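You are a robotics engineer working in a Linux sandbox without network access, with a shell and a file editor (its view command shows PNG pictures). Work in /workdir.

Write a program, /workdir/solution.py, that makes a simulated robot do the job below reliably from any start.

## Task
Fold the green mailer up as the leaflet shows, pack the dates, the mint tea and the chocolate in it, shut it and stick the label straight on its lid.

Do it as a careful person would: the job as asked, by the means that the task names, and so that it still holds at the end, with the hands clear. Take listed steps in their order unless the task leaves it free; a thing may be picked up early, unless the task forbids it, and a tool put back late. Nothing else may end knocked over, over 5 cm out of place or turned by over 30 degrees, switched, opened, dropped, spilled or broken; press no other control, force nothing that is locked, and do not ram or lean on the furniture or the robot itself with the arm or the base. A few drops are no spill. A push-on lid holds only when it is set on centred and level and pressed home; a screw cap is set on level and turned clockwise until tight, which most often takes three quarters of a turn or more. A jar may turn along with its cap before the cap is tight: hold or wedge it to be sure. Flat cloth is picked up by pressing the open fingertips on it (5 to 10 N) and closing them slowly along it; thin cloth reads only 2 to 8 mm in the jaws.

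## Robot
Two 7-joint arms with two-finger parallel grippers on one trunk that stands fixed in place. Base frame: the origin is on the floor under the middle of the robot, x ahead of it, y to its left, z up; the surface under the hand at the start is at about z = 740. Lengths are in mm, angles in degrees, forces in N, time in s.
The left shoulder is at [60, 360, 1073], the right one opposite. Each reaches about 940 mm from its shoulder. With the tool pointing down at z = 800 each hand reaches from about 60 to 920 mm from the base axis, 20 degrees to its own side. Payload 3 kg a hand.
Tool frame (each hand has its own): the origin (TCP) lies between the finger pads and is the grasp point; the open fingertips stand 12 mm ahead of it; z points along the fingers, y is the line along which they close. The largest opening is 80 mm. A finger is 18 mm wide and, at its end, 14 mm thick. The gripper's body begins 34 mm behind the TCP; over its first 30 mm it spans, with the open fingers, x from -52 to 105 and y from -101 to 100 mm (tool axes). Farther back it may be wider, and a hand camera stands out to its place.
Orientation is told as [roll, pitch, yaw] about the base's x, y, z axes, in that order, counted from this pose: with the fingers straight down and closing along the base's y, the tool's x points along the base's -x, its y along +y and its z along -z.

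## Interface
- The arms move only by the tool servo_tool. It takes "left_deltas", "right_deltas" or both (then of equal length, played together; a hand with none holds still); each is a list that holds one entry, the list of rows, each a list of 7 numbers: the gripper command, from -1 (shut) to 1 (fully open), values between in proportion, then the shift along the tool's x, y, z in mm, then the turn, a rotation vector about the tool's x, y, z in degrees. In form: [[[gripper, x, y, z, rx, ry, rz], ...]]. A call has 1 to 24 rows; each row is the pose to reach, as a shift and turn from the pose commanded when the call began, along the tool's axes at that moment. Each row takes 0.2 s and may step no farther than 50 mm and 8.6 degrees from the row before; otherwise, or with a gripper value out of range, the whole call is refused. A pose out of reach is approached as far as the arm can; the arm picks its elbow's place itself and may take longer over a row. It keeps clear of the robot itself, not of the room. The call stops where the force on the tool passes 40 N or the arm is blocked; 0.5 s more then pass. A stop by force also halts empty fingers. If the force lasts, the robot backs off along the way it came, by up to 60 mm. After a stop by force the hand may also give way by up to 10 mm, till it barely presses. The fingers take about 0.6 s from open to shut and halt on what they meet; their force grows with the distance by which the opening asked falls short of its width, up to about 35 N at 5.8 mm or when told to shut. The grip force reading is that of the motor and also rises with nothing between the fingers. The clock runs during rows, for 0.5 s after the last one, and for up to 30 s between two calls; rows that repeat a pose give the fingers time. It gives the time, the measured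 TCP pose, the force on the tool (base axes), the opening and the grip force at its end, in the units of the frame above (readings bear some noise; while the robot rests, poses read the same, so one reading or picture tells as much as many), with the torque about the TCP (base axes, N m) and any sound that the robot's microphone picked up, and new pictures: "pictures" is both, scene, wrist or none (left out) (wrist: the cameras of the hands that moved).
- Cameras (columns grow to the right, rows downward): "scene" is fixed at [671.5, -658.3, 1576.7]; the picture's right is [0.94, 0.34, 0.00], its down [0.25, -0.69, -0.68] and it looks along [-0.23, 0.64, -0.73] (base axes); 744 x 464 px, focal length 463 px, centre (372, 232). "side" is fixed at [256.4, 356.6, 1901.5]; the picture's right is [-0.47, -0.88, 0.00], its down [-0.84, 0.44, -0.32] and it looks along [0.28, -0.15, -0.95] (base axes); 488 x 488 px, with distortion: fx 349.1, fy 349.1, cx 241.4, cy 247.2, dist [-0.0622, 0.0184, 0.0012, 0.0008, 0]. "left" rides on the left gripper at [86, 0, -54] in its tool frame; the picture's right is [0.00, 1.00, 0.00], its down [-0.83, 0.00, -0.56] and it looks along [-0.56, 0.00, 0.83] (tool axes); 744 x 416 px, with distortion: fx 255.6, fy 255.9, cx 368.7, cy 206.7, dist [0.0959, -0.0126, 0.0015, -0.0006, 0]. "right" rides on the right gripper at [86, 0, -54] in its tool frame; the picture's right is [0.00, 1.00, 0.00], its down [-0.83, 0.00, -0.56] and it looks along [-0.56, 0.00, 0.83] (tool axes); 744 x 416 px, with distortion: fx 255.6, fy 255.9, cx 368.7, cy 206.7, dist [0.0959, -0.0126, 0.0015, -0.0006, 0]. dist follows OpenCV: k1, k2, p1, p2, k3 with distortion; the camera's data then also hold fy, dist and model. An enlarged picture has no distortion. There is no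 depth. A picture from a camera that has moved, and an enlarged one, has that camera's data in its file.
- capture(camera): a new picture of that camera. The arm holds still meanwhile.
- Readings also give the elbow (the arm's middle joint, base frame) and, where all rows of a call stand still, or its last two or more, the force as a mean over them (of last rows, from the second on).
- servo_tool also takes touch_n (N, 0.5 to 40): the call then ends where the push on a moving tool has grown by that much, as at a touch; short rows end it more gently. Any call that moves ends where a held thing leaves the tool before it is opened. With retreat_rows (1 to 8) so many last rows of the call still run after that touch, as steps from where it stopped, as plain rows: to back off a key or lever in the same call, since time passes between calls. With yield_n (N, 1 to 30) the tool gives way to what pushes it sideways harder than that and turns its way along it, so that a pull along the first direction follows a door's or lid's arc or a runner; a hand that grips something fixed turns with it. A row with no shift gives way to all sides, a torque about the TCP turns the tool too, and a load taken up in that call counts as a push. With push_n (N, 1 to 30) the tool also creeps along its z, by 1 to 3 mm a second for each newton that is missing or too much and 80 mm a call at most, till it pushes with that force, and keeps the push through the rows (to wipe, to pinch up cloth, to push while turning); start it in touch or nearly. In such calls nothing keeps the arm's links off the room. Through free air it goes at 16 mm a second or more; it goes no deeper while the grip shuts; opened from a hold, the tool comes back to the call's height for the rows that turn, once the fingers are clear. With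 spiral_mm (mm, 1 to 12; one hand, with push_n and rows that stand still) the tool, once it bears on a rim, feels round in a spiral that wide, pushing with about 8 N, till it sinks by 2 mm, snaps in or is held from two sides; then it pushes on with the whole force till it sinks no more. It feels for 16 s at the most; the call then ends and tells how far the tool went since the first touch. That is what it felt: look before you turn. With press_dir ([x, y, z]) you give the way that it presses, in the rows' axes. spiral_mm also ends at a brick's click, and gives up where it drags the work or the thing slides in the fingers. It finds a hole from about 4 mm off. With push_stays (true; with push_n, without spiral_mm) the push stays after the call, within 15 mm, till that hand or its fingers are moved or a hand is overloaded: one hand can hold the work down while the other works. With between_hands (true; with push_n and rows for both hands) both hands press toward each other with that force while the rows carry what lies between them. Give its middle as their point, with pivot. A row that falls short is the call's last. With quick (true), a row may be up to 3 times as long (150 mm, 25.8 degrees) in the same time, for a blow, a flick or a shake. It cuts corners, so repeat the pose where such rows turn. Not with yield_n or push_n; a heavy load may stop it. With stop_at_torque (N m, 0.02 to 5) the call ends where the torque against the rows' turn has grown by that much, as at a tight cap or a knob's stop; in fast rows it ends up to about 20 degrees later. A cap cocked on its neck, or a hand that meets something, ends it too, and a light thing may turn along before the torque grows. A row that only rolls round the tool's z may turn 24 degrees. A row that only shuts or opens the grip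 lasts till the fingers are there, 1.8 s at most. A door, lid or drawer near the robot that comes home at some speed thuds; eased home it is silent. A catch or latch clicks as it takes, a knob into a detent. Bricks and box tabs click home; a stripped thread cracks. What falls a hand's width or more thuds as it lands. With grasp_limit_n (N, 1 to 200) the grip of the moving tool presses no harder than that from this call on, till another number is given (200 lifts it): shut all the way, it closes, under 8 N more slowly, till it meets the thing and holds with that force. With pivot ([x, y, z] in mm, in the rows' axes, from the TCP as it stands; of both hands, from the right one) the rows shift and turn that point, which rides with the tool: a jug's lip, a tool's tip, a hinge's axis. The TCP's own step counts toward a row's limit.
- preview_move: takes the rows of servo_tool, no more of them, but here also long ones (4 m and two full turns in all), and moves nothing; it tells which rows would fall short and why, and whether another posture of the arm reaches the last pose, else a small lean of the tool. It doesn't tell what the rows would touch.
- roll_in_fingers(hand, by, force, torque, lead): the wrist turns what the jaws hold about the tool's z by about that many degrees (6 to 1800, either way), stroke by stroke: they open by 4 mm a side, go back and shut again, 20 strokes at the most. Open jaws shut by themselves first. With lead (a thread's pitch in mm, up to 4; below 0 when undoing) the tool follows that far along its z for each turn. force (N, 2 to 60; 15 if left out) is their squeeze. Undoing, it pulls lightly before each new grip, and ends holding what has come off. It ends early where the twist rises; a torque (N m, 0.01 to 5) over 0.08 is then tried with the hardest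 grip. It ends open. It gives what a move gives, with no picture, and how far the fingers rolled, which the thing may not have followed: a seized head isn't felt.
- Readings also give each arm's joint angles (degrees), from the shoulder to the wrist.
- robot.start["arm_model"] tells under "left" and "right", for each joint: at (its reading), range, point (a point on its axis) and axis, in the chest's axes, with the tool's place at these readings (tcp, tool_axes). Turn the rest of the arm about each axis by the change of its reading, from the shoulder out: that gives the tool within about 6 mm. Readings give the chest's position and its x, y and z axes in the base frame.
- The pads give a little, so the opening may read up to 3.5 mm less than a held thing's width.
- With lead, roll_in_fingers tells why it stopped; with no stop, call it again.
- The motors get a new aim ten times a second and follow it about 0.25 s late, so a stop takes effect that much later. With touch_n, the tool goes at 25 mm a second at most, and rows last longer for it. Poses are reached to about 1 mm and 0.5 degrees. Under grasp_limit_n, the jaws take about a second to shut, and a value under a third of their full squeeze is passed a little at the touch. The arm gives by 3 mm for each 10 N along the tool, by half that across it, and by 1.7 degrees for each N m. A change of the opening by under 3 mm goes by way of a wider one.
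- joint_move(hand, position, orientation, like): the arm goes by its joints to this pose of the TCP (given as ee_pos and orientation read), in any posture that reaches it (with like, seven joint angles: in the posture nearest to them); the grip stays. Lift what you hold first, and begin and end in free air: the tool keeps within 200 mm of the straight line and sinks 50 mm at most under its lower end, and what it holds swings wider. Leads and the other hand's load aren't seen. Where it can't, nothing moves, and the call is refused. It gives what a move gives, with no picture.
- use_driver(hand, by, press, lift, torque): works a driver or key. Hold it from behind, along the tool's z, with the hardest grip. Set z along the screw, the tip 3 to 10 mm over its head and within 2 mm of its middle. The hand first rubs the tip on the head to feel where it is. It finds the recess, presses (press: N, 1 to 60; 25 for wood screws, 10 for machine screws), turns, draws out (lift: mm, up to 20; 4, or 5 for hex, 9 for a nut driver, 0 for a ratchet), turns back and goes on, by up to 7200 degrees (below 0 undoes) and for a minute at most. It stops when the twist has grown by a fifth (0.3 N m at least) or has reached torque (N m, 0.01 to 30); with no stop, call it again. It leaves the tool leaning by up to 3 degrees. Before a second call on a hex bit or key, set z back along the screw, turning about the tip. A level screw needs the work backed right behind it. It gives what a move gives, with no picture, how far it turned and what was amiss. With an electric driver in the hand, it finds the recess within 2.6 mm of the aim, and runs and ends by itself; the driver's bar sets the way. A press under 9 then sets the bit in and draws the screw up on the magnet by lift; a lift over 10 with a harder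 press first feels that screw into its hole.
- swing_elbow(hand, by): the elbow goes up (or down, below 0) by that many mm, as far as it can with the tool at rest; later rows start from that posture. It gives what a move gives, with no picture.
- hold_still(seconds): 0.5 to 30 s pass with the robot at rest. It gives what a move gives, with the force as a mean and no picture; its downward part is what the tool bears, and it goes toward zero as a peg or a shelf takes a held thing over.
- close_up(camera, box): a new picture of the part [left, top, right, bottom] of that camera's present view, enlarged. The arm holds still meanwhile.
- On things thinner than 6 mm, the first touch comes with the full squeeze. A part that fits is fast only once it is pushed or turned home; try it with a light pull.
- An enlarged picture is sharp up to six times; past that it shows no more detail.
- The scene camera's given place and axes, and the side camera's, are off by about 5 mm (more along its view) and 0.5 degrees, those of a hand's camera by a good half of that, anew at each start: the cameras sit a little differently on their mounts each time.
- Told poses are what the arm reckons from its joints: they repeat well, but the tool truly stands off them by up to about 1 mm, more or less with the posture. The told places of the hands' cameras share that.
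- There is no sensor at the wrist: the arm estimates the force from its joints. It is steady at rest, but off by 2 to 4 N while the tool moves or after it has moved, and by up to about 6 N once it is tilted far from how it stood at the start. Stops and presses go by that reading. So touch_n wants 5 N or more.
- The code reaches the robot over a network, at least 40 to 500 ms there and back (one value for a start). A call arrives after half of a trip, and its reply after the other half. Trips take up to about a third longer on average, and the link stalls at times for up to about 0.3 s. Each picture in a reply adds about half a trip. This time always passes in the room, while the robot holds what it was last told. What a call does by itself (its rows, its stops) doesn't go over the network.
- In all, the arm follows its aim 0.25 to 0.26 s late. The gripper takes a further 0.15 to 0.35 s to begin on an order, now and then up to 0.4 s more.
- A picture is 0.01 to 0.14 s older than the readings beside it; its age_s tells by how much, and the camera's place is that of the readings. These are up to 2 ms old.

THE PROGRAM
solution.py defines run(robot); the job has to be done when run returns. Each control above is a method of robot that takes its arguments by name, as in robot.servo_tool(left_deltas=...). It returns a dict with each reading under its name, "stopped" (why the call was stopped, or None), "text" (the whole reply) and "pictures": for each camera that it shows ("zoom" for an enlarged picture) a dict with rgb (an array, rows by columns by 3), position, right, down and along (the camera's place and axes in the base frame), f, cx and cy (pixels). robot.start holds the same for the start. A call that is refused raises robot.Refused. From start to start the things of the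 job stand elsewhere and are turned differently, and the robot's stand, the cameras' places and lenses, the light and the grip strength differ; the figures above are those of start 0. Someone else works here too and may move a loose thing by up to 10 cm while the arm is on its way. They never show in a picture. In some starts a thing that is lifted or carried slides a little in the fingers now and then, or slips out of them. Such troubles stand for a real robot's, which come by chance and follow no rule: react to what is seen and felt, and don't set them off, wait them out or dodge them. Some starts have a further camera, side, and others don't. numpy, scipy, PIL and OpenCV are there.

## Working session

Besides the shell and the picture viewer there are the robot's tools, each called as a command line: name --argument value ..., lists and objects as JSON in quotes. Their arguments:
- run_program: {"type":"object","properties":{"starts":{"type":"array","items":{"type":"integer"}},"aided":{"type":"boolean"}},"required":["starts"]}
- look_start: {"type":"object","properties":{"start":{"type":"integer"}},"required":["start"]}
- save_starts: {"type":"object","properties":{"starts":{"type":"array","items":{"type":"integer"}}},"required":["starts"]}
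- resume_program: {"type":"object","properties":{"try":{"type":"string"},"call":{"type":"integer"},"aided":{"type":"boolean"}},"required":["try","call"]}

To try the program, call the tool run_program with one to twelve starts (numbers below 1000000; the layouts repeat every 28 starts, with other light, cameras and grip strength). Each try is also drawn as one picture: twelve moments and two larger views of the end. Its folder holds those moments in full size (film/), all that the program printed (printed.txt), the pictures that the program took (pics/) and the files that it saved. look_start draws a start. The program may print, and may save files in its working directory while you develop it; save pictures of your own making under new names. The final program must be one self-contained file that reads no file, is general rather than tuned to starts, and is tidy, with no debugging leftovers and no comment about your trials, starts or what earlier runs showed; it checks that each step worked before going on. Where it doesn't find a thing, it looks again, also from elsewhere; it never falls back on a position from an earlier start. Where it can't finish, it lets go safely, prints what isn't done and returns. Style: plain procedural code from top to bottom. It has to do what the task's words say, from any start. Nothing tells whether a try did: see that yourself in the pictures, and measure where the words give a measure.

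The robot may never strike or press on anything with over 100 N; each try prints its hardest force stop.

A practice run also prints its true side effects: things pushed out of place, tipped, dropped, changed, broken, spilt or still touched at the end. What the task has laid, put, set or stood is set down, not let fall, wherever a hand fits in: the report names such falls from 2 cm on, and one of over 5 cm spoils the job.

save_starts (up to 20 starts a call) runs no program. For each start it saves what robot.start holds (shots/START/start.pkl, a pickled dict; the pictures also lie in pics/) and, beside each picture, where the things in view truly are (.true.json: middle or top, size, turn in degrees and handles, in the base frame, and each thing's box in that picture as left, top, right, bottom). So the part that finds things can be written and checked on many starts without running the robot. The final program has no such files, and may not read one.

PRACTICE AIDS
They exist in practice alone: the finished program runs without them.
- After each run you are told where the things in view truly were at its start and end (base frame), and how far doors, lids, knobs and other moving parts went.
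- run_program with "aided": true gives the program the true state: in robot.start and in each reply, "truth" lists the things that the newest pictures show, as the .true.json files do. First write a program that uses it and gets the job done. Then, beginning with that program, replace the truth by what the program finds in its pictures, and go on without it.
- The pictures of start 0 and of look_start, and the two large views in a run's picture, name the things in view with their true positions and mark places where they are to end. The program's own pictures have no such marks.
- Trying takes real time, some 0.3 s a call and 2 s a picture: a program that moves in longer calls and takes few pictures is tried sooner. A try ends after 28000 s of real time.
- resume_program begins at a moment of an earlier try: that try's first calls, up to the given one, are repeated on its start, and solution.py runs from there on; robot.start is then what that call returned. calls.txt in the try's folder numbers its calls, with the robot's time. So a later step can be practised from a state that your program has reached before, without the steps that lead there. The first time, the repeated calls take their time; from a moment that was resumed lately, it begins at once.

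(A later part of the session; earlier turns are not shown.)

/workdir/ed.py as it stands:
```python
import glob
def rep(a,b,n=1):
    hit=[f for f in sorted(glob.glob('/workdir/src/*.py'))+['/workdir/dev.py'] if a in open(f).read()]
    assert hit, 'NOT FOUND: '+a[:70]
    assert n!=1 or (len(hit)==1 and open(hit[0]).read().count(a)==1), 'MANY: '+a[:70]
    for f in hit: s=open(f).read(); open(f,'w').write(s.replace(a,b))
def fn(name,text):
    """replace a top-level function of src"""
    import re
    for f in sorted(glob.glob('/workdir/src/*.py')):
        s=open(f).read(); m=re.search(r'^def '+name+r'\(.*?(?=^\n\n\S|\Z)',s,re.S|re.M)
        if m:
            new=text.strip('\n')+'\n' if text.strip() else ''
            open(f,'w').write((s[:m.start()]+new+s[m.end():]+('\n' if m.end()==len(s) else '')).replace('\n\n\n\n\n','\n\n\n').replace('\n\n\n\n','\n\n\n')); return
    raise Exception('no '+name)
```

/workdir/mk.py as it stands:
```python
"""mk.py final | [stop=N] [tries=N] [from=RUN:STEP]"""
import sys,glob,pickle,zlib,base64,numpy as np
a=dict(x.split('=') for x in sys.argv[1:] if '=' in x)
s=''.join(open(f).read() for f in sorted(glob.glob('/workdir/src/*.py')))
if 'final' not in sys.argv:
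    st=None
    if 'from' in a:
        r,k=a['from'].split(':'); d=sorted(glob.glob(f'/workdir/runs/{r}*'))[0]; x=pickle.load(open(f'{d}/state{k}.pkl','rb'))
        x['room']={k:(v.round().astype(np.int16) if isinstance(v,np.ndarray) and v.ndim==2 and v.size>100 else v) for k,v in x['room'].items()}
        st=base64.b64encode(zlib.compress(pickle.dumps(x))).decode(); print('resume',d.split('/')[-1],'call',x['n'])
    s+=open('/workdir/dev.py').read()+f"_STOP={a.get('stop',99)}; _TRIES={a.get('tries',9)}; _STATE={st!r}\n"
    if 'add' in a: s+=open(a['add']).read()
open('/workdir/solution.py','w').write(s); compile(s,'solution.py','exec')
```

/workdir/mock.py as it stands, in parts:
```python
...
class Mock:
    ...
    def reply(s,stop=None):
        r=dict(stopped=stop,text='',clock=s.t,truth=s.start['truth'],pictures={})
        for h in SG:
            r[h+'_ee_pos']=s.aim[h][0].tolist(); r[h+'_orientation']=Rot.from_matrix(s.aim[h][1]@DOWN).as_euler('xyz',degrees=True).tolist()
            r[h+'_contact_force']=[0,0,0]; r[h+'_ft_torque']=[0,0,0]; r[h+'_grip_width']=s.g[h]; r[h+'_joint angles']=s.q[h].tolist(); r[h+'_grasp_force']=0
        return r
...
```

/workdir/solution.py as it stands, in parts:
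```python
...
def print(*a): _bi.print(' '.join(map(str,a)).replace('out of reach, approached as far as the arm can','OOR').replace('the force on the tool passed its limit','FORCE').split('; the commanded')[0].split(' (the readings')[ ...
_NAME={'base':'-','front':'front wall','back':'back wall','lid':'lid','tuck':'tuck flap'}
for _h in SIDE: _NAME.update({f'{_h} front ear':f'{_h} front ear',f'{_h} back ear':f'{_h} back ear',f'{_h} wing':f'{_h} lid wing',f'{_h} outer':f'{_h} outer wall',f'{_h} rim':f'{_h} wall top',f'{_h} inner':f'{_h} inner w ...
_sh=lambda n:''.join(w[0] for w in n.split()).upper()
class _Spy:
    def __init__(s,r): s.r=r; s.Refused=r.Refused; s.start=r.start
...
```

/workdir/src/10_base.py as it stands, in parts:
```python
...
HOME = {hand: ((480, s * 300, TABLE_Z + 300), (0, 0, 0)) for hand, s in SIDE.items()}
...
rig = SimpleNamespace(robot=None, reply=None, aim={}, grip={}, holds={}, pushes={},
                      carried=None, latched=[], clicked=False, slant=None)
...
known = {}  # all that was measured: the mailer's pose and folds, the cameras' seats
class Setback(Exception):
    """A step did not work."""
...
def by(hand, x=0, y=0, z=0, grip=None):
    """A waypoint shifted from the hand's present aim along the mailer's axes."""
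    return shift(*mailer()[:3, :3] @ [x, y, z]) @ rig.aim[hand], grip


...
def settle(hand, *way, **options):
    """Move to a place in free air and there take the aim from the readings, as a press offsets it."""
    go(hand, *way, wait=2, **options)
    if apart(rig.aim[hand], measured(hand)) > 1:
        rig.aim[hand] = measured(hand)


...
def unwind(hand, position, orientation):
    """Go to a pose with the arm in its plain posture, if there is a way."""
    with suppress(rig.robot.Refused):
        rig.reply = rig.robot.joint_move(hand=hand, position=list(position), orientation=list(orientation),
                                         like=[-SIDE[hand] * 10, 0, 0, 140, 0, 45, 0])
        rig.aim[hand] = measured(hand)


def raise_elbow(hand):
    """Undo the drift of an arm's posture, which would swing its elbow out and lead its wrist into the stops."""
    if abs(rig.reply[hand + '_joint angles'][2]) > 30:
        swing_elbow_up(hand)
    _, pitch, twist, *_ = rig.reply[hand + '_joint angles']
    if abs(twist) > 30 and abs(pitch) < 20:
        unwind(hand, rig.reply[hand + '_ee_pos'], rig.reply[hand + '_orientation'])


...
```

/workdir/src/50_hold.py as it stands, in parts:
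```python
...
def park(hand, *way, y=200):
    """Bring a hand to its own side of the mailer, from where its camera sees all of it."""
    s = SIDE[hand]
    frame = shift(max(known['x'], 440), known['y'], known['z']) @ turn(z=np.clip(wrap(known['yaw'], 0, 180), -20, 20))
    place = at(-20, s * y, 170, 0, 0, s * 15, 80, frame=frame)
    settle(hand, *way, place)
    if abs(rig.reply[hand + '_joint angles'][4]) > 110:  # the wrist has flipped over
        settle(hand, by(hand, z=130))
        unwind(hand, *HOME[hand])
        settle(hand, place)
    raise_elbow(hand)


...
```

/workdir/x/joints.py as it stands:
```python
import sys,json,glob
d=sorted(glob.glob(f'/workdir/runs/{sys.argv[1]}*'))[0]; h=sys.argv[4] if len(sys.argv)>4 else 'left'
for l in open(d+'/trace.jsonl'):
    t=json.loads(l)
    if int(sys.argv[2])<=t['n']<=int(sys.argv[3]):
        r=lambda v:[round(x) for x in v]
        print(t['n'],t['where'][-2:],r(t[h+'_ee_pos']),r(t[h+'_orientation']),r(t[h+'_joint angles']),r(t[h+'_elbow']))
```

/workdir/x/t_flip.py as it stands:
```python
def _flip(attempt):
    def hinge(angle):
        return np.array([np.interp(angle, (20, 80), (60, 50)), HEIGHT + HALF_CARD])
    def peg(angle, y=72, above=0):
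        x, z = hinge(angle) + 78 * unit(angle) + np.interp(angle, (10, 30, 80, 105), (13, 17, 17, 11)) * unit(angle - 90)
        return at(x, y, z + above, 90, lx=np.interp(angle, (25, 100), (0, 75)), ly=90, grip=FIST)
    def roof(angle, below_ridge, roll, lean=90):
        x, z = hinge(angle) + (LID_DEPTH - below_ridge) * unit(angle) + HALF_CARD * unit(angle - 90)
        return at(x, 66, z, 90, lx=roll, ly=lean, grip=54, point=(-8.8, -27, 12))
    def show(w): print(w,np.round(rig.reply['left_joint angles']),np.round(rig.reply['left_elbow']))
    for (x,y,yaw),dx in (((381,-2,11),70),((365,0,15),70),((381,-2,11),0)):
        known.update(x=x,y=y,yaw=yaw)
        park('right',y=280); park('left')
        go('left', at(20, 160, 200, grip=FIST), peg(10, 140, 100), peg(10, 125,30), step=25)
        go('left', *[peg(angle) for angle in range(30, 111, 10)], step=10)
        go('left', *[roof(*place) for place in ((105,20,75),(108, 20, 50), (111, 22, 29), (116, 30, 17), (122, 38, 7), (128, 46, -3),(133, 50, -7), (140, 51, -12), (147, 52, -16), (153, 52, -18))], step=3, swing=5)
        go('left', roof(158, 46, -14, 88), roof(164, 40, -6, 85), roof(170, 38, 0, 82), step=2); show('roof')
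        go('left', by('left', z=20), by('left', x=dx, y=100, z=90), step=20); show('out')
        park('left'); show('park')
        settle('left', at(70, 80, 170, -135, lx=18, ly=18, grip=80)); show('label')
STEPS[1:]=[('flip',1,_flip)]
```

```bash
cd /workdir && cut -c1-200 runs/093_start543990/log.txt; python3 x/joints.py 093 52 64
```

```text
#0 [0] t=0 finding the things
#1 [13] t=20 flip
roof [ 15.  21.   8. 161. 124.  81.  -3.] [ 240.  299. 1338.]
out [  3.  -0.  -4. 165.  98.  80.  15.] [ 141.  361. 1389.]
park [  6. -20.  24. 165.  42.  29.   3.] [  22.  330. 1396.]
label [  16.    2.   13.  142.   37.   44. -120.] [ 141.  318. 1387.]
roof [ 10.  21.  15. 165. 130.  81.  -7.] [ 240.  307. 1340.]
out [ -3.  -5.   3. 172. 103.  79.  13.] [ 114.  358. 1395.]
  ![37] ['_flip:1777', 'park:790', 'raise_elbow:271', 'swing_elbow_up:169'] ['left hand OOR: row 1']
park [ 10. -22.  21. 168.  42.  28.   9.] [  10.  339. 1395.]
label [  24.   -2.    6.  147.   40.   42. -119.] [ 120.  324. 1392.]
roof [ 12.  21.  10. 161. 124.  80.  -4.] [ 243.  306. 1338.]
  ![48] ['_flip:1776'] ['left hand OOR: row 10 (row 10: joint 4 at its end (1 is at the shoulder); short by 8.0 mm and 0.0 degrees)']
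Setback in flip: a pose is out of reach
  ![50] ['clear_away:1747', 'clear_away:1642', 'let_go:803', 'mind_left_elbow:176', 'swing_elbow_up:169'] ['left hand OOR: row 1']
  ![53] ['clear_away:1747', 'clear_away:1642', 'let_go:809', 'park:785', 'mind_left_elbow:176', 'swing_elbow_up:169'] ['left hand OOR: row 1']
  ![55] ['clear_away:1747', 'clear_away:1642', 'let_go:809', 'park:785', 'mind_left_elbow:176', 'swing_elbow_up:169'] ['left hand OOR: row 1']
  ![57] ['clear_away:1747', 'clear_away:1642', 'let_go:809', 'park:785', 'mind_left_elbow:176', 'swing_elbow_up:169'] ['left hand OOR: row 1']
  ![61] ['clear_away:1747', 'clear_away:1642', 'let_go:809', 'park:790', 'raise_elbow:271', 'swing_elbow_up:169'] ['left hand OOR: row 1']
Not done: flip
END t= 163.8
52 ['clear_away:1642', 'let_go:808'] [314, 153, 918] [0, 82, 101] [-96, 41, 91, 174, 92, 41, 4] [121, 573, 1313]
53 ['mind_left_elbow:176', 'swing_elbow_up:169'] [314, 153, 918] [0, 82, 101] [-96, 41, 91, 174, 92, 41, 4] [121, 573, 1313]
54 ['let_go:809', 'park:785'] [332, 163, 919] [-40, 55, 56] [-102, 40, 112, 172, 94, 23, -5] [99, 550, 1336]
55 ['mind_left_elbow:176', 'swing_elbow_up:169'] [332, 163, 920] [-40, 55, 56] [-133, 21, 147, 174, 100, 46, 0] [60, 426, 1393]
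56 ['let_go:809', 'park:785'] [351, 175, 920] [-38, 29, 43] [-119, 26, 143, 171, 84, 22, -3] [64, 456, 1385]
57 ['mind_left_elbow:176', 'swing_elbow_up:169'] [350, 174, 920] [-38, 29, 43] [-128, 24, 152, 171, 87, 26, -3] [52, 433, 1391]
58 ['let_go:809', 'park:785'] [368, 184, 921] [-27, 8, 27] [-128, 23, 154, 171, 45, 17, 14] [55, 427, 1393]
59 ['let_go:809', 'park:785'] [382, 194, 922] [-15, 0, 11] [-134, 20, 157, 167, 11, 24, 24] [57, 410, 1396]
60 ['let_go:809', 'park:785'] [382, 194, 922] [-15, 0, 11] [-134, 20, 157, 168, 12, 24, 24] [57, 411, 1396]
61 ['raise_elbow:271', 'swing_elbow_up:169'] [382, 194, 922] [-15, 0, 11] [-134, 20, 157, 168, 12, 24, 24] [57, 411, 1396]
62 ['clear_away:1642', 'let_go:803'] [382, 194, 922] [-15, 0, 11] [-134, 20, 157, 168, 12, 24, 24] [57, 411, 1396]
63 ['clear_away:1642', 'let_go:808'] [382, 194, 922] [-15, 0, 11] [-134, 20, 157, 168, 12, 24, 24] [57, 411, 1396]
64 ['let_go:809', 'park:785'] [382, 194, 922] [-15, 0, 11] [-134, 20, 157, 167, 12, 24, 24] [57, 411, 1396]
```

```bash
cd /workdir && python3 - <<'E'
exec(open('ed.py').read())
rep("""    if abs(rig.reply[hand + '_joint angles'][4]) > 110:  # the wrist has flipped over
        settle(hand, by(hand, z=130))
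        unwind(hand, *HOME[hand])
        settle(hand, place)
    raise_elbow(hand)
""","""    raise_elbow(hand)
    if max(map(abs, rig.reply[hand + '_joint angles'][2:5:2])) > 90:  # the upper arm or the wrist has flipped over
        settle(hand, by(hand, z=130))
        unwind(hand, *HOME[hand])
        settle(hand, place)
""")
s=open('x/t_flip.py').read()
s=s.replace("(((381,-2,11),70),((365,0,15),70),((381,-2,11),0))","[(((383,-2,11),0),((381,-2,11),0),((386,-2,11),0),((381,-2,11),70))[attempt]]").replace("show('label')","show('label')\n        if attempt<3: raise Setback('again')").replace("'flip',1","'flip',4").replace("        known.update(x=x","        show('start'); known.update(x=x")
open('x/t_flip.py','w').write(s)
E
python3 mk.py add=x/t_flip.py
```

```text
(no output)
```

run_program --starts '[543990]' --aided true

```text
start 543990: the program ran to its end; ended at 209 s after 92 calls; force stops 0; side effects: none; picture: runs/094_start543990/film.png
truly, at the start (base frame, mm): green mailer middle [390.0, 9.0, 741.0], turned -77.0 degrees; dates middle [599.0, 434.0, 757.0], turned -7.0 degrees; green mailer inside top [394.0, 10.0, 743.0], turned -77.0 degrees; mint tea middle [589.0, 349.0, 757.0], turned -7.0 degrees; chocolate middle [579.0, 265.0, 757.0], turned -7.0 degrees; label middle [490.0, -306.0, 815.0], turned -82.0 degrees; green mailer right lid wing middle [586.0, -68.0, 741.0], turned to 0.0 degrees (shut 90.0, open 0.0); green mailer right back ear middle [502.0, -91.0, 741.0], turned to 0.0 degrees (shut 90.0, open 0.0); label feeder middle [538.0, -299.0, 777.0], turned -82.0 degrees; green mailer lid middle [560.0, 48.0, 741.0], turned to -0.0 degrees (shut 90.0, open 0.0); green mailer right wall top middle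 [430.0, -166.0, 741.0], turned to 0.0 degrees (shut 90.0, open 0.0); green mailer right outer wall middle [422.0, -127.0, 741.0], turned to -0.0 degrees (shut 90.0, open 0.0); green mailer right inner wall middle [439.0, -204.0, 741.0], turned to 0.0 degrees (shut 90.0, open 0.0); green mailer tuck flap middle [641.0, 67.0, 741.0], turned to -0.0 degrees (shut 90.0, open 0.0); green mailer back wall middle [476.0, 29.0, 741.0], turned to -0.0 degrees (shut 90.0, open 0.0); green mailer left inner wall middle [342.0, 222.0, 741.0], turned to 0.0 degrees (shut 90.0, open 0.0)
truly, at the end (base frame, mm): green mailer middle [390.0, 9.0, 741.0], turned -77.0 degrees; dates middle [599.0, 434.0, 757.0], turned -7.0 degrees; green mailer inside top [394.0, 10.0, 743.0], turned -77.0 degrees; mint tea middle [589.0, 349.0, 757.0], turned -7.0 degrees; chocolate middle [579.0, 265.0, 757.0], turned -7.0 degrees; label middle [490.0, -306.0, 815.0], turned -82.0 degrees; label feeder middle [538.0, -299.0, 777.0], turned -82.0 degrees; green mailer left back ear middle [447.0, 148.0, 741.0], turned to 0.0 degrees (shut 90.0, open 0.0); green mailer back wall middle [476.0, 29.0, 741.0], turned to -0.0 degrees (shut 90.0, open 0.0); green mailer right inner wall middle [439.0, -204.0, 741.0], turned to 0.0 degrees (shut 90.0, open 0.0); green mailer left outer wall middle [359.0, 146.0, 741.0], turned to -0.0 degrees (shut 90.0, open 0.0); green mailer left lid wing middle [533.0, 164.0, 741.0], turned to 0.0 degrees (shut 90.0, open 0.0); green mailer left wall top middle [350.0, 185.0, 741.0], turned to 0.0 degrees (shut 90.0, open 0.0); green mailer right wall top middle [430.0, -166.0, 741.0], turned to 0.0 degrees (shut 90.0, open 0.0); green mailer lid middle [560.0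, 48.0, 741.0], turned to -0.0 degrees (shut 90.0, open 0.0); green mailer left front ear middle [279.0, 110.0, 741.0], turned to -0.0 degrees (shut 90.0, open 0.0)
truly, parts that move: green mailer right lid wing turns from 90 (shut) to 0 (open) degrees: 0 at the start, 0 to 0 on the way, 0 at the end; green mailer right back ear turns from 90 (shut) to 0 (open) degrees: 0 at the start, 0 to 0 on the way, 0 at the end; green mailer lid turns from 90 (shut) to 0 (open) degrees: -0 at the start, -0 to -0 on the way, -0 at the end; green mailer right wall top turns from 90 (shut) to 0 (open) degrees: 0 at the start, 0 to 0 on the way, 0 at the end; green mailer right outer wall turns from 90 (shut) to 0 (open) degrees: -0 at the start, -0 to -0 on the way, -0 at the end; green mailer right inner wall turns from 90 (shut) to 0 (open) degrees: 0 at the start, 0 to 0 on the way, 0 at the end; green mailer tuck flap turns from 90 (shut) to 0 (open) degrees: -0 at the start, -0 to -0 on the way, -0 at the end; green mailer back wall turns from 90 (shut) to 0 (open) degrees: -0 at the start, -0 to -0 on the way, -0 at the end
```

```bash
cd /workdir && grep -v swing_elbow runs/094_start543990/log.txt | cut -c1-160; grep -c joint_move runs/094_start543990/calls.txt
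```

```text
#0 [0] t=0 finding the things
#1 [13] t=19 flip
start [ 15. -12.  14. 157.  31.  27.   2.] [  65.  338. 1399.]
roof [ 15.  21.   8. 161. 124.  81.  -3.] [ 241.  301. 1338.]
  ![23] ['_flip:1776'] ['left hand OOR: row 9 (row 9: joint 4 at its end (1 is at the shoulder); short by 8.0 mm and 0.0 degrees)']
Setback in flip: a pose is out of reach
  ![26] ['clear_away:1747', 'clear_away:1642', 'let_go:808'] ['left hand OOR: row 3 (row 3: joint 4 at its end (1 is at the shoulder); short by 6.0 mm and 0.0 d
  [35] v9 q.99(385) (390,7,13) err(0.2,-1.6,-0.1)
start [ 17. -19.  12. 166.  35.  27.   8.] [  32.  351. 1398.]
roof [ 18.  21.   5. 161. 124.  82.  -3.] [ 237.  294. 1339.]
  ![45] ['_flip:1776'] ['left hand OOR: row 9 (row 9: joint 4 at its end (1 is at the shoulder); short by 9.0 mm and 0.0 degrees)']
Setback in flip: a pose is out of reach
  ![48] ['clear_away:1747', 'clear_away:1642', 'let_go:808'] ['left hand OOR: row 3 (row 3: joint 4 at its end (1 is at the shoulder); short by 7.0 mm and 0.0 d
  [57] v11 q.99(394) (390,7,13) err(0.2,-1.6,-0.1)
start [ 17. -19.  11. 166.  35.  27.   8.] [  32.  352. 1398.]
roof [ 17.  21.   6. 160. 123.  81.  -2.] [ 240.  297. 1338.]
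  ![67] ['_flip:1776'] ['left hand OOR: row 10 (row 10: joint 4 at its end (1 is at the shoulder); short by 11.0 mm and 0.0 degrees)']
Setback in flip: a pose is out of reach
  ![70] ['clear_away:1747', 'clear_away:1642', 'let_go:808'] ['left hand OOR: row 2 (row 2: joint 4 at its end (1 is at the shoulder); short by 13.0 mm and 0.0 
  [79] v13 q.99(395) (390,7,13) err(0.2,-1.6,-0.1)
start [ 17. -19.  11. 166.  35.  27.   8.] [  32.  352. 1398.]
roof [ 18.  21.   5. 161. 124.  81.  -3.] [ 237.  294. 1339.]
out [  6.  -0.  -6. 165.  98.  79.  15.] [ 141.  361. 1390.]
park [  7. -19.  22. 165.  41.  29.   4.] [  24.  334. 1397.]
label [  18.    2.   11.  142.   36.   45. -120.] [ 141.  317. 1386.]
The mailer is folded, packed, shut and labelled.
END t= 209.1
3
```

```bash
cd /workdir && cat src/20_vision.py
```

```text
# ---------------------------------------------------------------- the mailer as a hinged sheet

def rectangle(x0, x1, y0, y1):
    return [(x0, y0), (x1, y0), (x1, y1), (x0, y1)]


def mailer_panels():
    """For each panel: the one it hangs on, a point of its crease, the crease's axis, its outline."""
    panels = {
        'base': (None, (51.3, 0), (0, 1), rectangle(-51.3, 51.3, -103, 103)),
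        'front': ('base', (-51.3, 0), (0, 1), rectangle(-124.3, -51.3, -100, 100)),
        'back': ('base', (51.3, 0), (0, -1), rectangle(51.3, 124.3, -100, 100)),
        'lid': ('back', (124.3, 0), (0, -1), rectangle(124.3, 223.6, -92, 92)),
        'tuck': ('lid', (223.6, 0), (0, -1), [(223.6, -87), (268, -87), (283.5, -80.5), (290, -65),
                                              (290, 65), (283.5, 80.5), (268, 87), (223.6, 87)])}
    ear = np.array([(54.5, 100), (122, 100), (120.5, 123), (106, 146.5), (54.5, 146.5)])
    wing = [(126.5, 92), (128, 104), (134, 119), (146, 135.5), (168, 155.5), (195, 155.5), (217, 92)]
    inner = [(-48.5, 183), (48.5, 183), (45.5, 253), (-45.5, 253)]
    for hand, s in SIDE.items():
        for name, parent, y, outline in (
                ('front ear', 'front', 100, ear * [-1, 1]), ('back ear', 'back', 100, ear),
                ('wing', 'lid', 92, wing), ('outer', 'base', 103, rectangle(-52.5, 52.5, 103, 176)),
                ('rim', hand + ' outer', 176, rectangle(-48.5, 48.5, 176, 183)),
                ('inner', hand + ' rim', 183, inner)):
            panels[f'{hand} {name}'] = parent, (0, s * y), (s, 0), np.array(outline) * [1, s]
    return panels


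def make_sheet(outlines, half, spacing):
    """Convex panels as half planes, and points along their borders with the outward normals."""
    planes, points, normals, owner = {}, [], [], []
    for name, outline in outlines.items():
        corners = np.array(outline, float)
        sides = np.roll(corners, -1, axis=0) - corners
        outward = unit_rows(sides[:, ::-1] * [1, -1])
        outward *= np.sign(outward[0] @ (corners[0] - corners.mean(axis=0)))
        planes[name] = outward, (outward * corners).sum(axis=1)
        for corner, side, normal in zip(corners, sides, outward):
            count = int(np.linalg.norm(side) / spacing)
            for i in range(count):
                points.append([*corner + side * (i + 1) / (count + 1), half])
                normals.append([*normal, 0])
                owner.append(name)
    points, normals = np.array(points), np.array(normals)
    beyond = (points + 0.5 * normals)[:, :2]
    crease = np.any([(beyond @ n.T - d).max(axis=1) < 0 for n, d in planes.values()], axis=0)
    return SimpleNamespace(planes=planes, points=points, normals=normals, crease=crease, half=half,
                           owner=np.array([list(planes).index(name) for name in owner]))


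def panel_poses(values):
    """The base counts as a fold too: a barely raised lid outweighs it and tips it up."""
    poses = {}
    for name, (parent, crease, axis, _) in PANELS.items():
        fold = turn(axis[0] * values[name], axis[1] * values[name])
        fold[:3, 3] = [*crease, HALF_CARD] - fold[:3, :3] @ [*crease, HALF_CARD]
        poses[name] = (poses[parent] if parent else mailer(values)) @ fold
    return np.array(list(poses.values()))


PANELS = mailer_panels()
FOLDS = {name: (-45 if 'ear' in name else -9, 111) for name in PANELS if name != 'base'} | {'lid': (-81, 96)}
BOX = make_sheet({name: panel[3] for name, panel in PANELS.items()}, HALF_CARD, 6)
BOX.poses, BOX.colour = panel_poses, 'green'
FRINGE = 0.25  # pixels of a border that the colour masks lose
GRAIN = 0.7    # borders are matched in steps of a pixel, but of no fewer millimetres than this
SEAT = {hand: [f'{hand} camera {i}' for i in range(6)] for hand in SIDE}


# ---------------------------------------------------------------- pictures

def picture(hand):
    """A picture from a hand's camera, with its colours sorted and the hands that may hide things."""
    shot = rig.robot.capture(camera=hand)['pictures'][hand]
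    return make_view(hand, shot, {h: (measured(h), opening(h)) for h in SIDE})


def make_view(hand, shot, hands):
    pose = shift(*shot['position'])
    pose[:3, :3] = np.transpose([shot['right'], shot['down'], shot['along']])
    rgb = cv2.GaussianBlur(np.asarray(shot['rgb'], np.float32), (0, 0), 0.6) + 6
    red, blue = np.log(rgb[..., 0] / rgb[..., 1]), np.log(rgb[..., 2] / rgb[..., 1])
    light = rgb.min(axis=2) / np.percentile(rgb.min(axis=2), 99.8)
    wood = (red > 0.08) & (red - blue > 0.3)
    colours = {
        'green': ramp(-red, 0.02, 0.32) * ramp(-blue, 0, 0.08),
        'white': ramp(light, 0.4, 0.9) * ramp(abs(red - blue), 0.4, 0.15),
        'wood': wood,
        'dates': ramp(red + blue, 0.08, 0.22) * ramp(red, 0.03, 0.1) * ramp(blue, -0.2, -0.1),
        'mint tea': ramp(-red, 0.06, 0.2) * ramp(blue, -0.18, -0.1) * ramp(blue, 0.18, 0.1),
        'chocolate': ramp(red - np.median(np.r_[red[wood], 0.2]), 0.06, 0.13) * ramp(red - blue, 0.4, 0.55)}
    return SimpleNamespace(hand=hand, shot=shot, pose=pose, hands=hands,
                           colours={name: np.float32(mask) for name, mask in colours.items()})


def camera(view, values=known):
    seat = [values[name] for name in SEAT[view.hand]]
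    return view.pose @ shift(*seat[:3]) @ turn(*seat[3:])


def project(view, points, values=known):
    """Pixels of points; those outside of the lens's field get a place outside of the picture."""
    shot, local = view.shot, into(camera(view, values), points)
    x, y = np.moveaxis(np.clip(local[..., :2] / np.maximum(local[..., 2:], 1), -1.9, 1.9), -1, 0)
    k1, k2, p1, p2, k3 = shot.get('dist', np.zeros(5))
    r = np.minimum(x * x + y * y, 4)
    radial = 1 + r * (k1 + r * (k2 + r * k3))
    u = x * radial + 2 * p1 * x * y + p2 * (r + 2 * x * x)
    v = y * radial + 2 * p2 * x * y + p1 * (r + 2 * y * y)
    return np.stack([shot['f'] * u + shot['cx'], shot.get('fy', shot['f']) * v + shot['cy']], axis=-1) - 0.5


def sample(view, colour, pixels):
    return cv2.remap(view.colours[colour], np.float32(pixels), None, cv2.INTER_LINEAR, borderMode=cv2.BORDER_REPLICATE)


def in_picture(view, pixels):
    return np.all((pixels > 4) & (pixels < np.array(view.shot['rgb'].shape[1::-1]) - 5), axis=-1)


def in_sight(view, points):
    """Which points lie within the picture and behind no part of a hand."""
    seen = in_picture(view, project(view, points))
    for hand, (pose, grip) in view.hands.items():
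        parts = [((-23, -104, -130), (23, 104, -32)), ((-55, -20, -83), (-25, 20, -42))]
        for s in (1, -1):
            parts += [((-11, s * (grip / 2 - 2), -10), (11, s * (grip / 2 + 18), 15)),
                      ((-13, s * (grip / 2 + 4), -36), (13, s * (grip / 2 + 28), -10))]
        if hand != view.hand:
            parts += [((25, -17, -100), (108, 17, -47)), ((-55, -100, -290), (55, 100, -100))]
        eye = into(pose, camera(view)[:3, 3])
        rays = into(pose, points) - eye + 1e-9
        for low, high in parts:
            a, b = (low - eye) / rays, (high - eye) / rays
            seen &= np.minimum(a, b).max(axis=-1).clip(0) > np.maximum(a, b).min(axis=-1).clip(None, 1)
    return seen


# ---------------------------------------------------------------- fitting a sheet to pictures

def placed(poses, owner, points):
    return np.einsum('nij,nj->ni', poses[owner, :3, :3], points) + poses[owner, :3, 3]


def crossings(sheet, poses, eye, points):
    """By how far the line of sight to each point misses each panel, and how far ahead of the point."""
    miss, ahead = [], []
    for pose, (normals, offsets) in zip(poses, sheet.planes.values()):
        start = into(pose, eye)
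        rays = into(pose, points) - start
        share = (sheet.half - start[2]) / (rays[:, 2] + 1e-9)
        outside = ((start[:2] + share[:, None] * rays[:, :2]) @ normals.T - offsets).max(axis=1)
        miss.append(np.where(share > 0, outside, np.inf))
        ahead.append((1 - share) * np.linalg.norm(rays, axis=1))
    return np.array(miss), np.array(ahead)


def borders(sheet, view, values):
    """The border points at which the picture should change from the sheet's colour to another."""
    poses, eye = sheet.poses(values), camera(view, values)[:3, 3]
    axes = poses[sheet.owner, :3, :3]
    to_eye = eye - placed(poses, sheet.owner, sheet.points)
    pixel = np.linalg.norm(to_eye, axis=1) / view.shot['f']
    to_eye = np.einsum('nji,nj->ni', axes, unit_rows(to_eye))
    face, edge = to_eye[:, 2], (to_eye * sheet.normals).sum(axis=1)
    points = sheet.points + sheet.half * (
        np.outer(np.sign(face) * np.where(sheet.crease, -edge, 1), [0, 0, 1])
        + (sheet.crease * abs(face))[:, None] * sheet.normals)
    reach = (2.5 * pixel / np.maximum(abs(face), 0.15))[:, None] * sheet.normals
    spots, beside = placed(poses, sheet.owner, points), placed(poses, sheet.owner, points + reach)
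    enclosed = np.array([name in rig.latched and 'outer' not in name for name in sheet.planes])
    seen = in_sight(view, spots) & (abs(face) > 0.08) & ~enclosed[sheet.owner]
    other = np.arange(len(poses))[:, None] != sheet.owner
    miss, ahead = crossings(sheet, poses, eye, spots)
    seen &= ~np.any(other & ((miss < 4) & (ahead > 5) | (miss < 0) & (ahead > 0)), axis=0)
    clear = ~np.any(other & (crossings(sheet, poses, eye, beside)[0] < 0), axis=0)
    seen &= clear | (~sheet.crease & (2 * sheet.half * edge > 1.8 * pixel))
    along = np.cross([0, 0, 1], sheet.normals[seen])
    pixels = project(view, spots[seen], values)
    tangent = project(view, placed(poses, sheet.owner[seen], points[seen] + along), values) - pixels
    outward = unit_rows(tangent[:, ::-1] * [1, -1])
    outward *= np.sign(((project(view, beside[seen], values) - pixels) * outward).sum(axis=1))[:, None]
    return SimpleNamespace(owner=sheet.owner[seen], points=points[seen], pixels=pixels, outward=outward,
                           grain=np.maximum(1, GRAIN / pixel[seen]))


def match(sheet, view, values, reach):
    """The borders with their offsets, in grains, to the nearest step of colour within reach."""
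    found = borders(sheet, view, values)
    found.offset = found.strength = np.zeros(len(found.owner))
    if len(found.owner):
        steps = np.arange(-reach - 3, reach + 3.1, 0.25)
        across = np.outer(found.grain, steps)[..., None] * found.outward[:, None]
        lines = sample(view, sheet.colour, found.pixels[:, None] + across)
        drop = ndimage.correlate1d(lines, np.r_[np.ones(10), 0, -np.ones(10)] / 10, axis=1)
        peaks = (drop > 0.35) & (drop == ndimage.maximum_filter1d(drop, 13, axis=1)) & (abs(steps) <= reach)
        merit = peaks * drop * np.exp(-(steps / reach) ** 2)
        found.offset, found.strength = steps[merit.argmax(axis=1)] + FRINGE, 1.0 * peaks.any(axis=1)
    return found


def agreement(sheet, views, values, tolerance=2.0):
    """For each panel, how many border points find their step of colour, and how many should."""
    hits, counts = np.zeros((2, len(sheet.planes)))
    for view in views:
        found = match(sheet, view, values, tolerance)
        hits += np.bincount(found.owner, found.strength, len(hits))
        counts += np.bincount(found.owner, None, len(hits))
    return hits, counts


def fit(sheet, views, values, spread, reaches=(16, 10, 6, 4, 3)):
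    """The values that lay the sheet's borders on the pictures; `spread` tells how far each may be off."""
    names, sigma = list(spread), np.array(list(spread.values()), float)
    first = np.array([values[name] for name in names])
    for reach in reaches:
        found = [match(sheet, view, values, reach) for view in views]
        slopes = []
        for name in names:
            nudged = {**values, name: values[name] + 0.1}
            poses = sheet.poses(nudged)
            slopes.append(np.concatenate([
                ((project(view, placed(poses, f.owner, f.points), nudged) - f.pixels) * f.outward).sum(axis=1)
                / f.grain for view, f in zip(views, found)]) / 0.1)
        slopes = np.transpose(slopes)
        offset, strength = np.concatenate([[f.offset, f.strength] for f in found], axis=1)
        now, change = np.array([values[name] for name in names]), np.zeros(len(names))
        for scale in reach * np.array([1, 0.6, 0.4, 0.3, 0.25]):
            weighted = slopes.T * (0.2 * strength / (1 + ((offset - slopes @ change) / scale) ** 2) ** 2)
            change = np.linalg.solve(weighted @ slopes + np.diag(sigma ** -2),
                                     weighted @ offset - (now - first) / sigma ** 2)
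        values = {**values, **dict(zip(names, now + change))}
    return values
```

```bash
cd /workdir && cat src/30_find.py; python3 mk.py final; wc solution.py; awk 'length>125' solution.py | wc -l; python3 -m pyflakes solution.py 2>&1 | head; python3 -c "
import random
random.seed(95); L=list(range(28)); random.shuffle(L); L=[6]+[l for l in L if l!=6]
print([28*random.randrange(2000,35000)+l for l in L]); print(L)"
```

```text
# ---------------------------------------------------------------- finding things

GOODS = {'dates': (120, 45), 'mint tea': (110, 46), 'chocolate': (120, 42)}
GOODS_HEIGHT = 16
BOARD_HEIGHT = 9
LABEL_SIZE = 70
FEEDER_HEIGHT = 75
LABEL_SHIFT = [f'label {name}' for name in ('x', 'y', 'z', 'roll', 'pitch', 'yaw')]
LABEL_PINCH = 24.4  # the label's frame lies this far from its middle, level with the fingertips


def label_poses(values):
    offset = [values[name] for name in LABEL_SHIFT]
    return np.array([values['label'] @ shift(*offset[:3]) @ turn(*offset[3:])])


LABEL = make_sheet({'label': rectangle(LABEL_PINCH - 35, LABEL_PINCH + 35, -35, 35)}, 0, 3)
LABEL.poses, LABEL.colour = label_poses, 'white'


def grid(xs, ys, z=0.0):
    return np.stack(np.broadcast_arrays(np.reshape(xs, (-1, 1)), np.reshape(ys, (1, -1)), float(z)), axis=-1)


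def search(views, values, span, swing):
    """The mailer's pose at which the pictures are green inside of its outline and not around it."""
    poses = panel_poses(values)
    probes = np.concatenate([placed(poses, BOX.owner, BOX.points + out * BOX.normals)
                             for out in (-25, -10, 10, 25)])[::13]
    signs = [np.where(crossings(BOX, poses, camera(view)[:3, 3], probes)[0].min(axis=0) < 0, 1, -1) for view in views]
    steps = np.arange(-span, span + 1, 15)
    shifts = grid(steps, steps).reshape(-1, 1, 3)
    trials = []
    for yaw in np.arange(-swing, swing + 1, 6):
        points = out_of(mailer(values) @ turn(z=yaw), into(mailer(values), probes)) + shifts
        merit = 0
        for view, sign in zip(views, signs):
            pixels = project(view, points)
            merit += ((sample(view, 'green', pixels) - 0.3) * in_picture(view, pixels)) @ sign
        trials.append((merit.max(), *shifts[merit.argmax(), 0, :2], yaw))
    _, x, y, yaw = max(trials)
    return {**values, 'x': values['x'] + x, 'y': values['y'] + y, 'yaw': wrap(values['yaw'] + yaw)}


def scan(views, values, name, low, high):
    """The angle of one fold that explains the most borders."""
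    trials = []
    for angle in np.arange(low, high + 1, 3.0):
        hits, counts = agreement(BOX, views, {**values, name: angle}, 5)
        trials.append((hits.sum() - 0.3 * counts.sum() - 0.04 * abs(angle - values[name]), angle))
    return max(trials)[1]


def measure(views, values, doubts):
    """Fit the mailer; `doubts` gives the range of each fold that may have changed."""
    spread = {**{name: 2 for name in FOLDS if name not in rig.latched}, 'x': 20, 'y': 20, 'yaw': 8,
              **dict.fromkeys(SEAT['left'][:3] + SEAT['right'][:3], 0.7)}
    for reaches in ((24, 16, 10, 6), (12, 8, 5, 3)):
        for name, (low, high) in doubts.items():
            values = {**values, name: scan(views, values, name, low, high)}
            spread[name] = np.clip(high - low, 0.01, 10)
        values = fit(BOX, views, values, spread, reaches)
    hits, counts = agreement(BOX, views, values, 3)
    return SimpleNamespace(values={name: values[name] for name in (*PANELS, 'x', 'y', 'yaw')},
                           merit=2 * hits.sum() - counts.sum(), quality=hits.sum() / max(counts.sum(), 60),
                           misfits=[name for name, hit, count in zip(PANELS, hits, counts) if hit < 0.6 * count - 2])


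def look(doubts=None, thorough=False):
    """Measure the mailer anew with both cameras; a thorough look also searches for folds that do not fit."""
    views, doubts = [picture(hand) for hand in SIDE], doubts or {}
    best = measure(views, known, doubts)
    if best.quality < 0.75:
        other = measure(views, search(views, known, 120, 30), doubts)
        best = other if other.merit > best.merit + 12 else best
    if thorough and best.misfits:
        for suspects in ([*best.misfits, 'back'], [*best.misfits, *[PANELS[name][0] for name in best.misfits]]):
            ranges = {name: FOLDS[name] for name in FOLDS if name in suspects and name not in rig.latched}
            other = measure(views, known | best.values, ranges)
            best = other if other.merit > best.merit + 12 else best
    if best.quality < 0.5:
        raise Setback('the mailer does not look as it should')
    known.update(best.values)


def find_patch(views, colour, size, heights, centre, span):
    """The rectangle of a size that shows a colour best at all heights: its merit and its frame."""
    cell = span / 100
    steps = np.arange(-100, 101) * cell
    votes, chances = 0, 1e-3
    for view in views:
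        layers = [grid(centre[0] + steps, centre[1] + steps, known['z'] + height) for height in heights]
        seen = in_sight(view, layers[-1]) / np.linalg.norm(layers[-1] - view.pose[:3, 3], axis=-1) ** 4 * 1e12
        votes += seen * np.min([sample(view, colour, project(view, points)) for points in layers], axis=0)
        chances += seen
    mask = cv2.morphologyEx(votes / chances, cv2.MORPH_CLOSE, disc(5 / cell))
    near = steps[abs(steps) < size[0] * 0.7 + 12]
    trials = []
    for yaw in range(0, 180, 2):
        outside = (abs(into(turn(z=yaw), grid(near, near))[..., :2]) - np.divide(size, 2)).max(axis=-1)
        inside = np.clip(0.5 - outside / cell, 0, 1)
        around = (outside < 12) - inside
        merit = cv2.filter2D(mask, -1, inside / inside.sum() - around / around.sum(), borderType=cv2.BORDER_REPLICATE)
        trials.append((merit.max(), *steps[list(np.unravel_index(merit.argmax(), merit.shape))], yaw))
    merit, x, y, yaw = max(trials)
    return merit, shift(centre[0] + x, centre[1] + y, known['z'] + heights[0]) @ turn(z=yaw)


def find_good(views, name, centre, span, floor=BOARD_HEIGHT):
    """The frame under the middle of a good, with x along it, or None."""
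    merit, frame = find_patch(views, name, GOODS[name], (floor, floor + GOODS_HEIGHT), centre, span)
    return frame if merit > 0.4 else None


def find_label(views, centre, span):
    """The frame of the label at the feeder's height, with x away from the robot, or None."""
    merit, frame = find_patch(views, 'white', (LABEL_SIZE, LABEL_SIZE), [FEEDER_HEIGHT], centre, span)
    if merit < 0.4:
        return None
    return shift(*frame[:3, 3]) @ turn(z=wrap(yaw_of(frame), 0, 90)) @ shift(-LABEL_PINCH, 0, 0)


def fit_label(views, frame, spread):
    """The label's offset from the frame where it should be, and its own frame."""
    values = {**known, 'label': frame, **dict.fromkeys(LABEL_SHIFT, 0.0)}
    values = fit(LABEL, views, values, dict(zip(LABEL_SHIFT, spread)), (24, 16, 10, 6, 4, 3))
    hits, counts = agreement(LABEL, views, values, 3)
    if hits[0] < 0.5 * max(counts[0], 40):
        raise Setback('the label is not where it should be')
    return [values[name] for name in LABEL_SHIFT], label_poses(values)[0]


def disc(radius):
    return cv2.getStructuringElement(cv2.MORPH_ELLIPSE, (2 * round(radius) + 1,) * 2)


def look_down(frame, x, y, z, yaw, lx, ly):
    """Pictures from both hands, held at mirrored poses."""
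    move({hand: [at(x, s * y, z, -s * yaw, lx, s * ly, 80, frame=frame)] for hand, s in SIDE.items()}, wait=3)
    return [picture(hand) for hand in SIDE]


def survey(attempt):
    """Find all things, and on the flat mailer measure how the hands' cameras truly sit."""
    known.update(dict.fromkeys([*PANELS, *SEAT['left'], *SEAT['right']], 0.0), x=520.0, y=0.0, z=TABLE_Z, yaw=0.0)
    high = look_down(mailer(), -60 + 50 * attempt, 330 - 60 * attempt, 340, 0, 20, 0)
    high += look_down(mailer(), 20, 170, 320, 0, 5, 0)
    known.update(fit(BOX, high, search(high, known, 240, 180), {'x': 30, 'y': 30, 'yaw': 10}))
    over = shift(np.clip(known['x'], 470, 560), known['y'] / 2, TABLE_Z)
    near = look_down(over, 0, 130, 230, 90, 0, 0) + look_down(over, -40, 150, 190, 0, -5, 15)
    spread = {'x': 30, 'y': 30, 'z': 0.5, 'yaw': 10}
    for hand in SIDE:
        spread.update(zip(SEAT[hand], (3, 3, 4, 0.4, 0.4, 0.4)))
    known.update(fit(BOX, high + near, known, spread, (16, 10, 6, 4, 3, 2)))
    for view in high + near:
        hits, counts = agreement(BOX, [view], known)
        if hits.sum() < 0.6 * counts.sum():
            raise Setback('the flat mailer was not found')
    room.places = {name: find_good(high, name, (550, 200), 500) for name in GOODS}
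    room.places['label'] = find_label(high, (550, -300), 400)
    for name, frame in room.places.items():
        if frame is None:
            raise Setback(f'the {name} was not found')
    map_room(high + near)

 1673 10235 77395 solution.py
0
python3.13: No module named pyflakes
[394750, 774604, 679299, 385322, 783825, 521762, 347123, 259559, 236045, 716409, 917955, 617469, 82345, 100559, 734701, 699878, 605256, 737018, 418900, 845622, 754292, 281471, 298820, 206050, 110651, 82028, 448941, 770976]
[6, 12, 19, 14, 21, 10, 7, 27, 5, 1, 3, 13, 25, 11, 9, 18, 8, 2, 20, 22, 0, 15, 4, 26, 23, 16, 17, 24]
```

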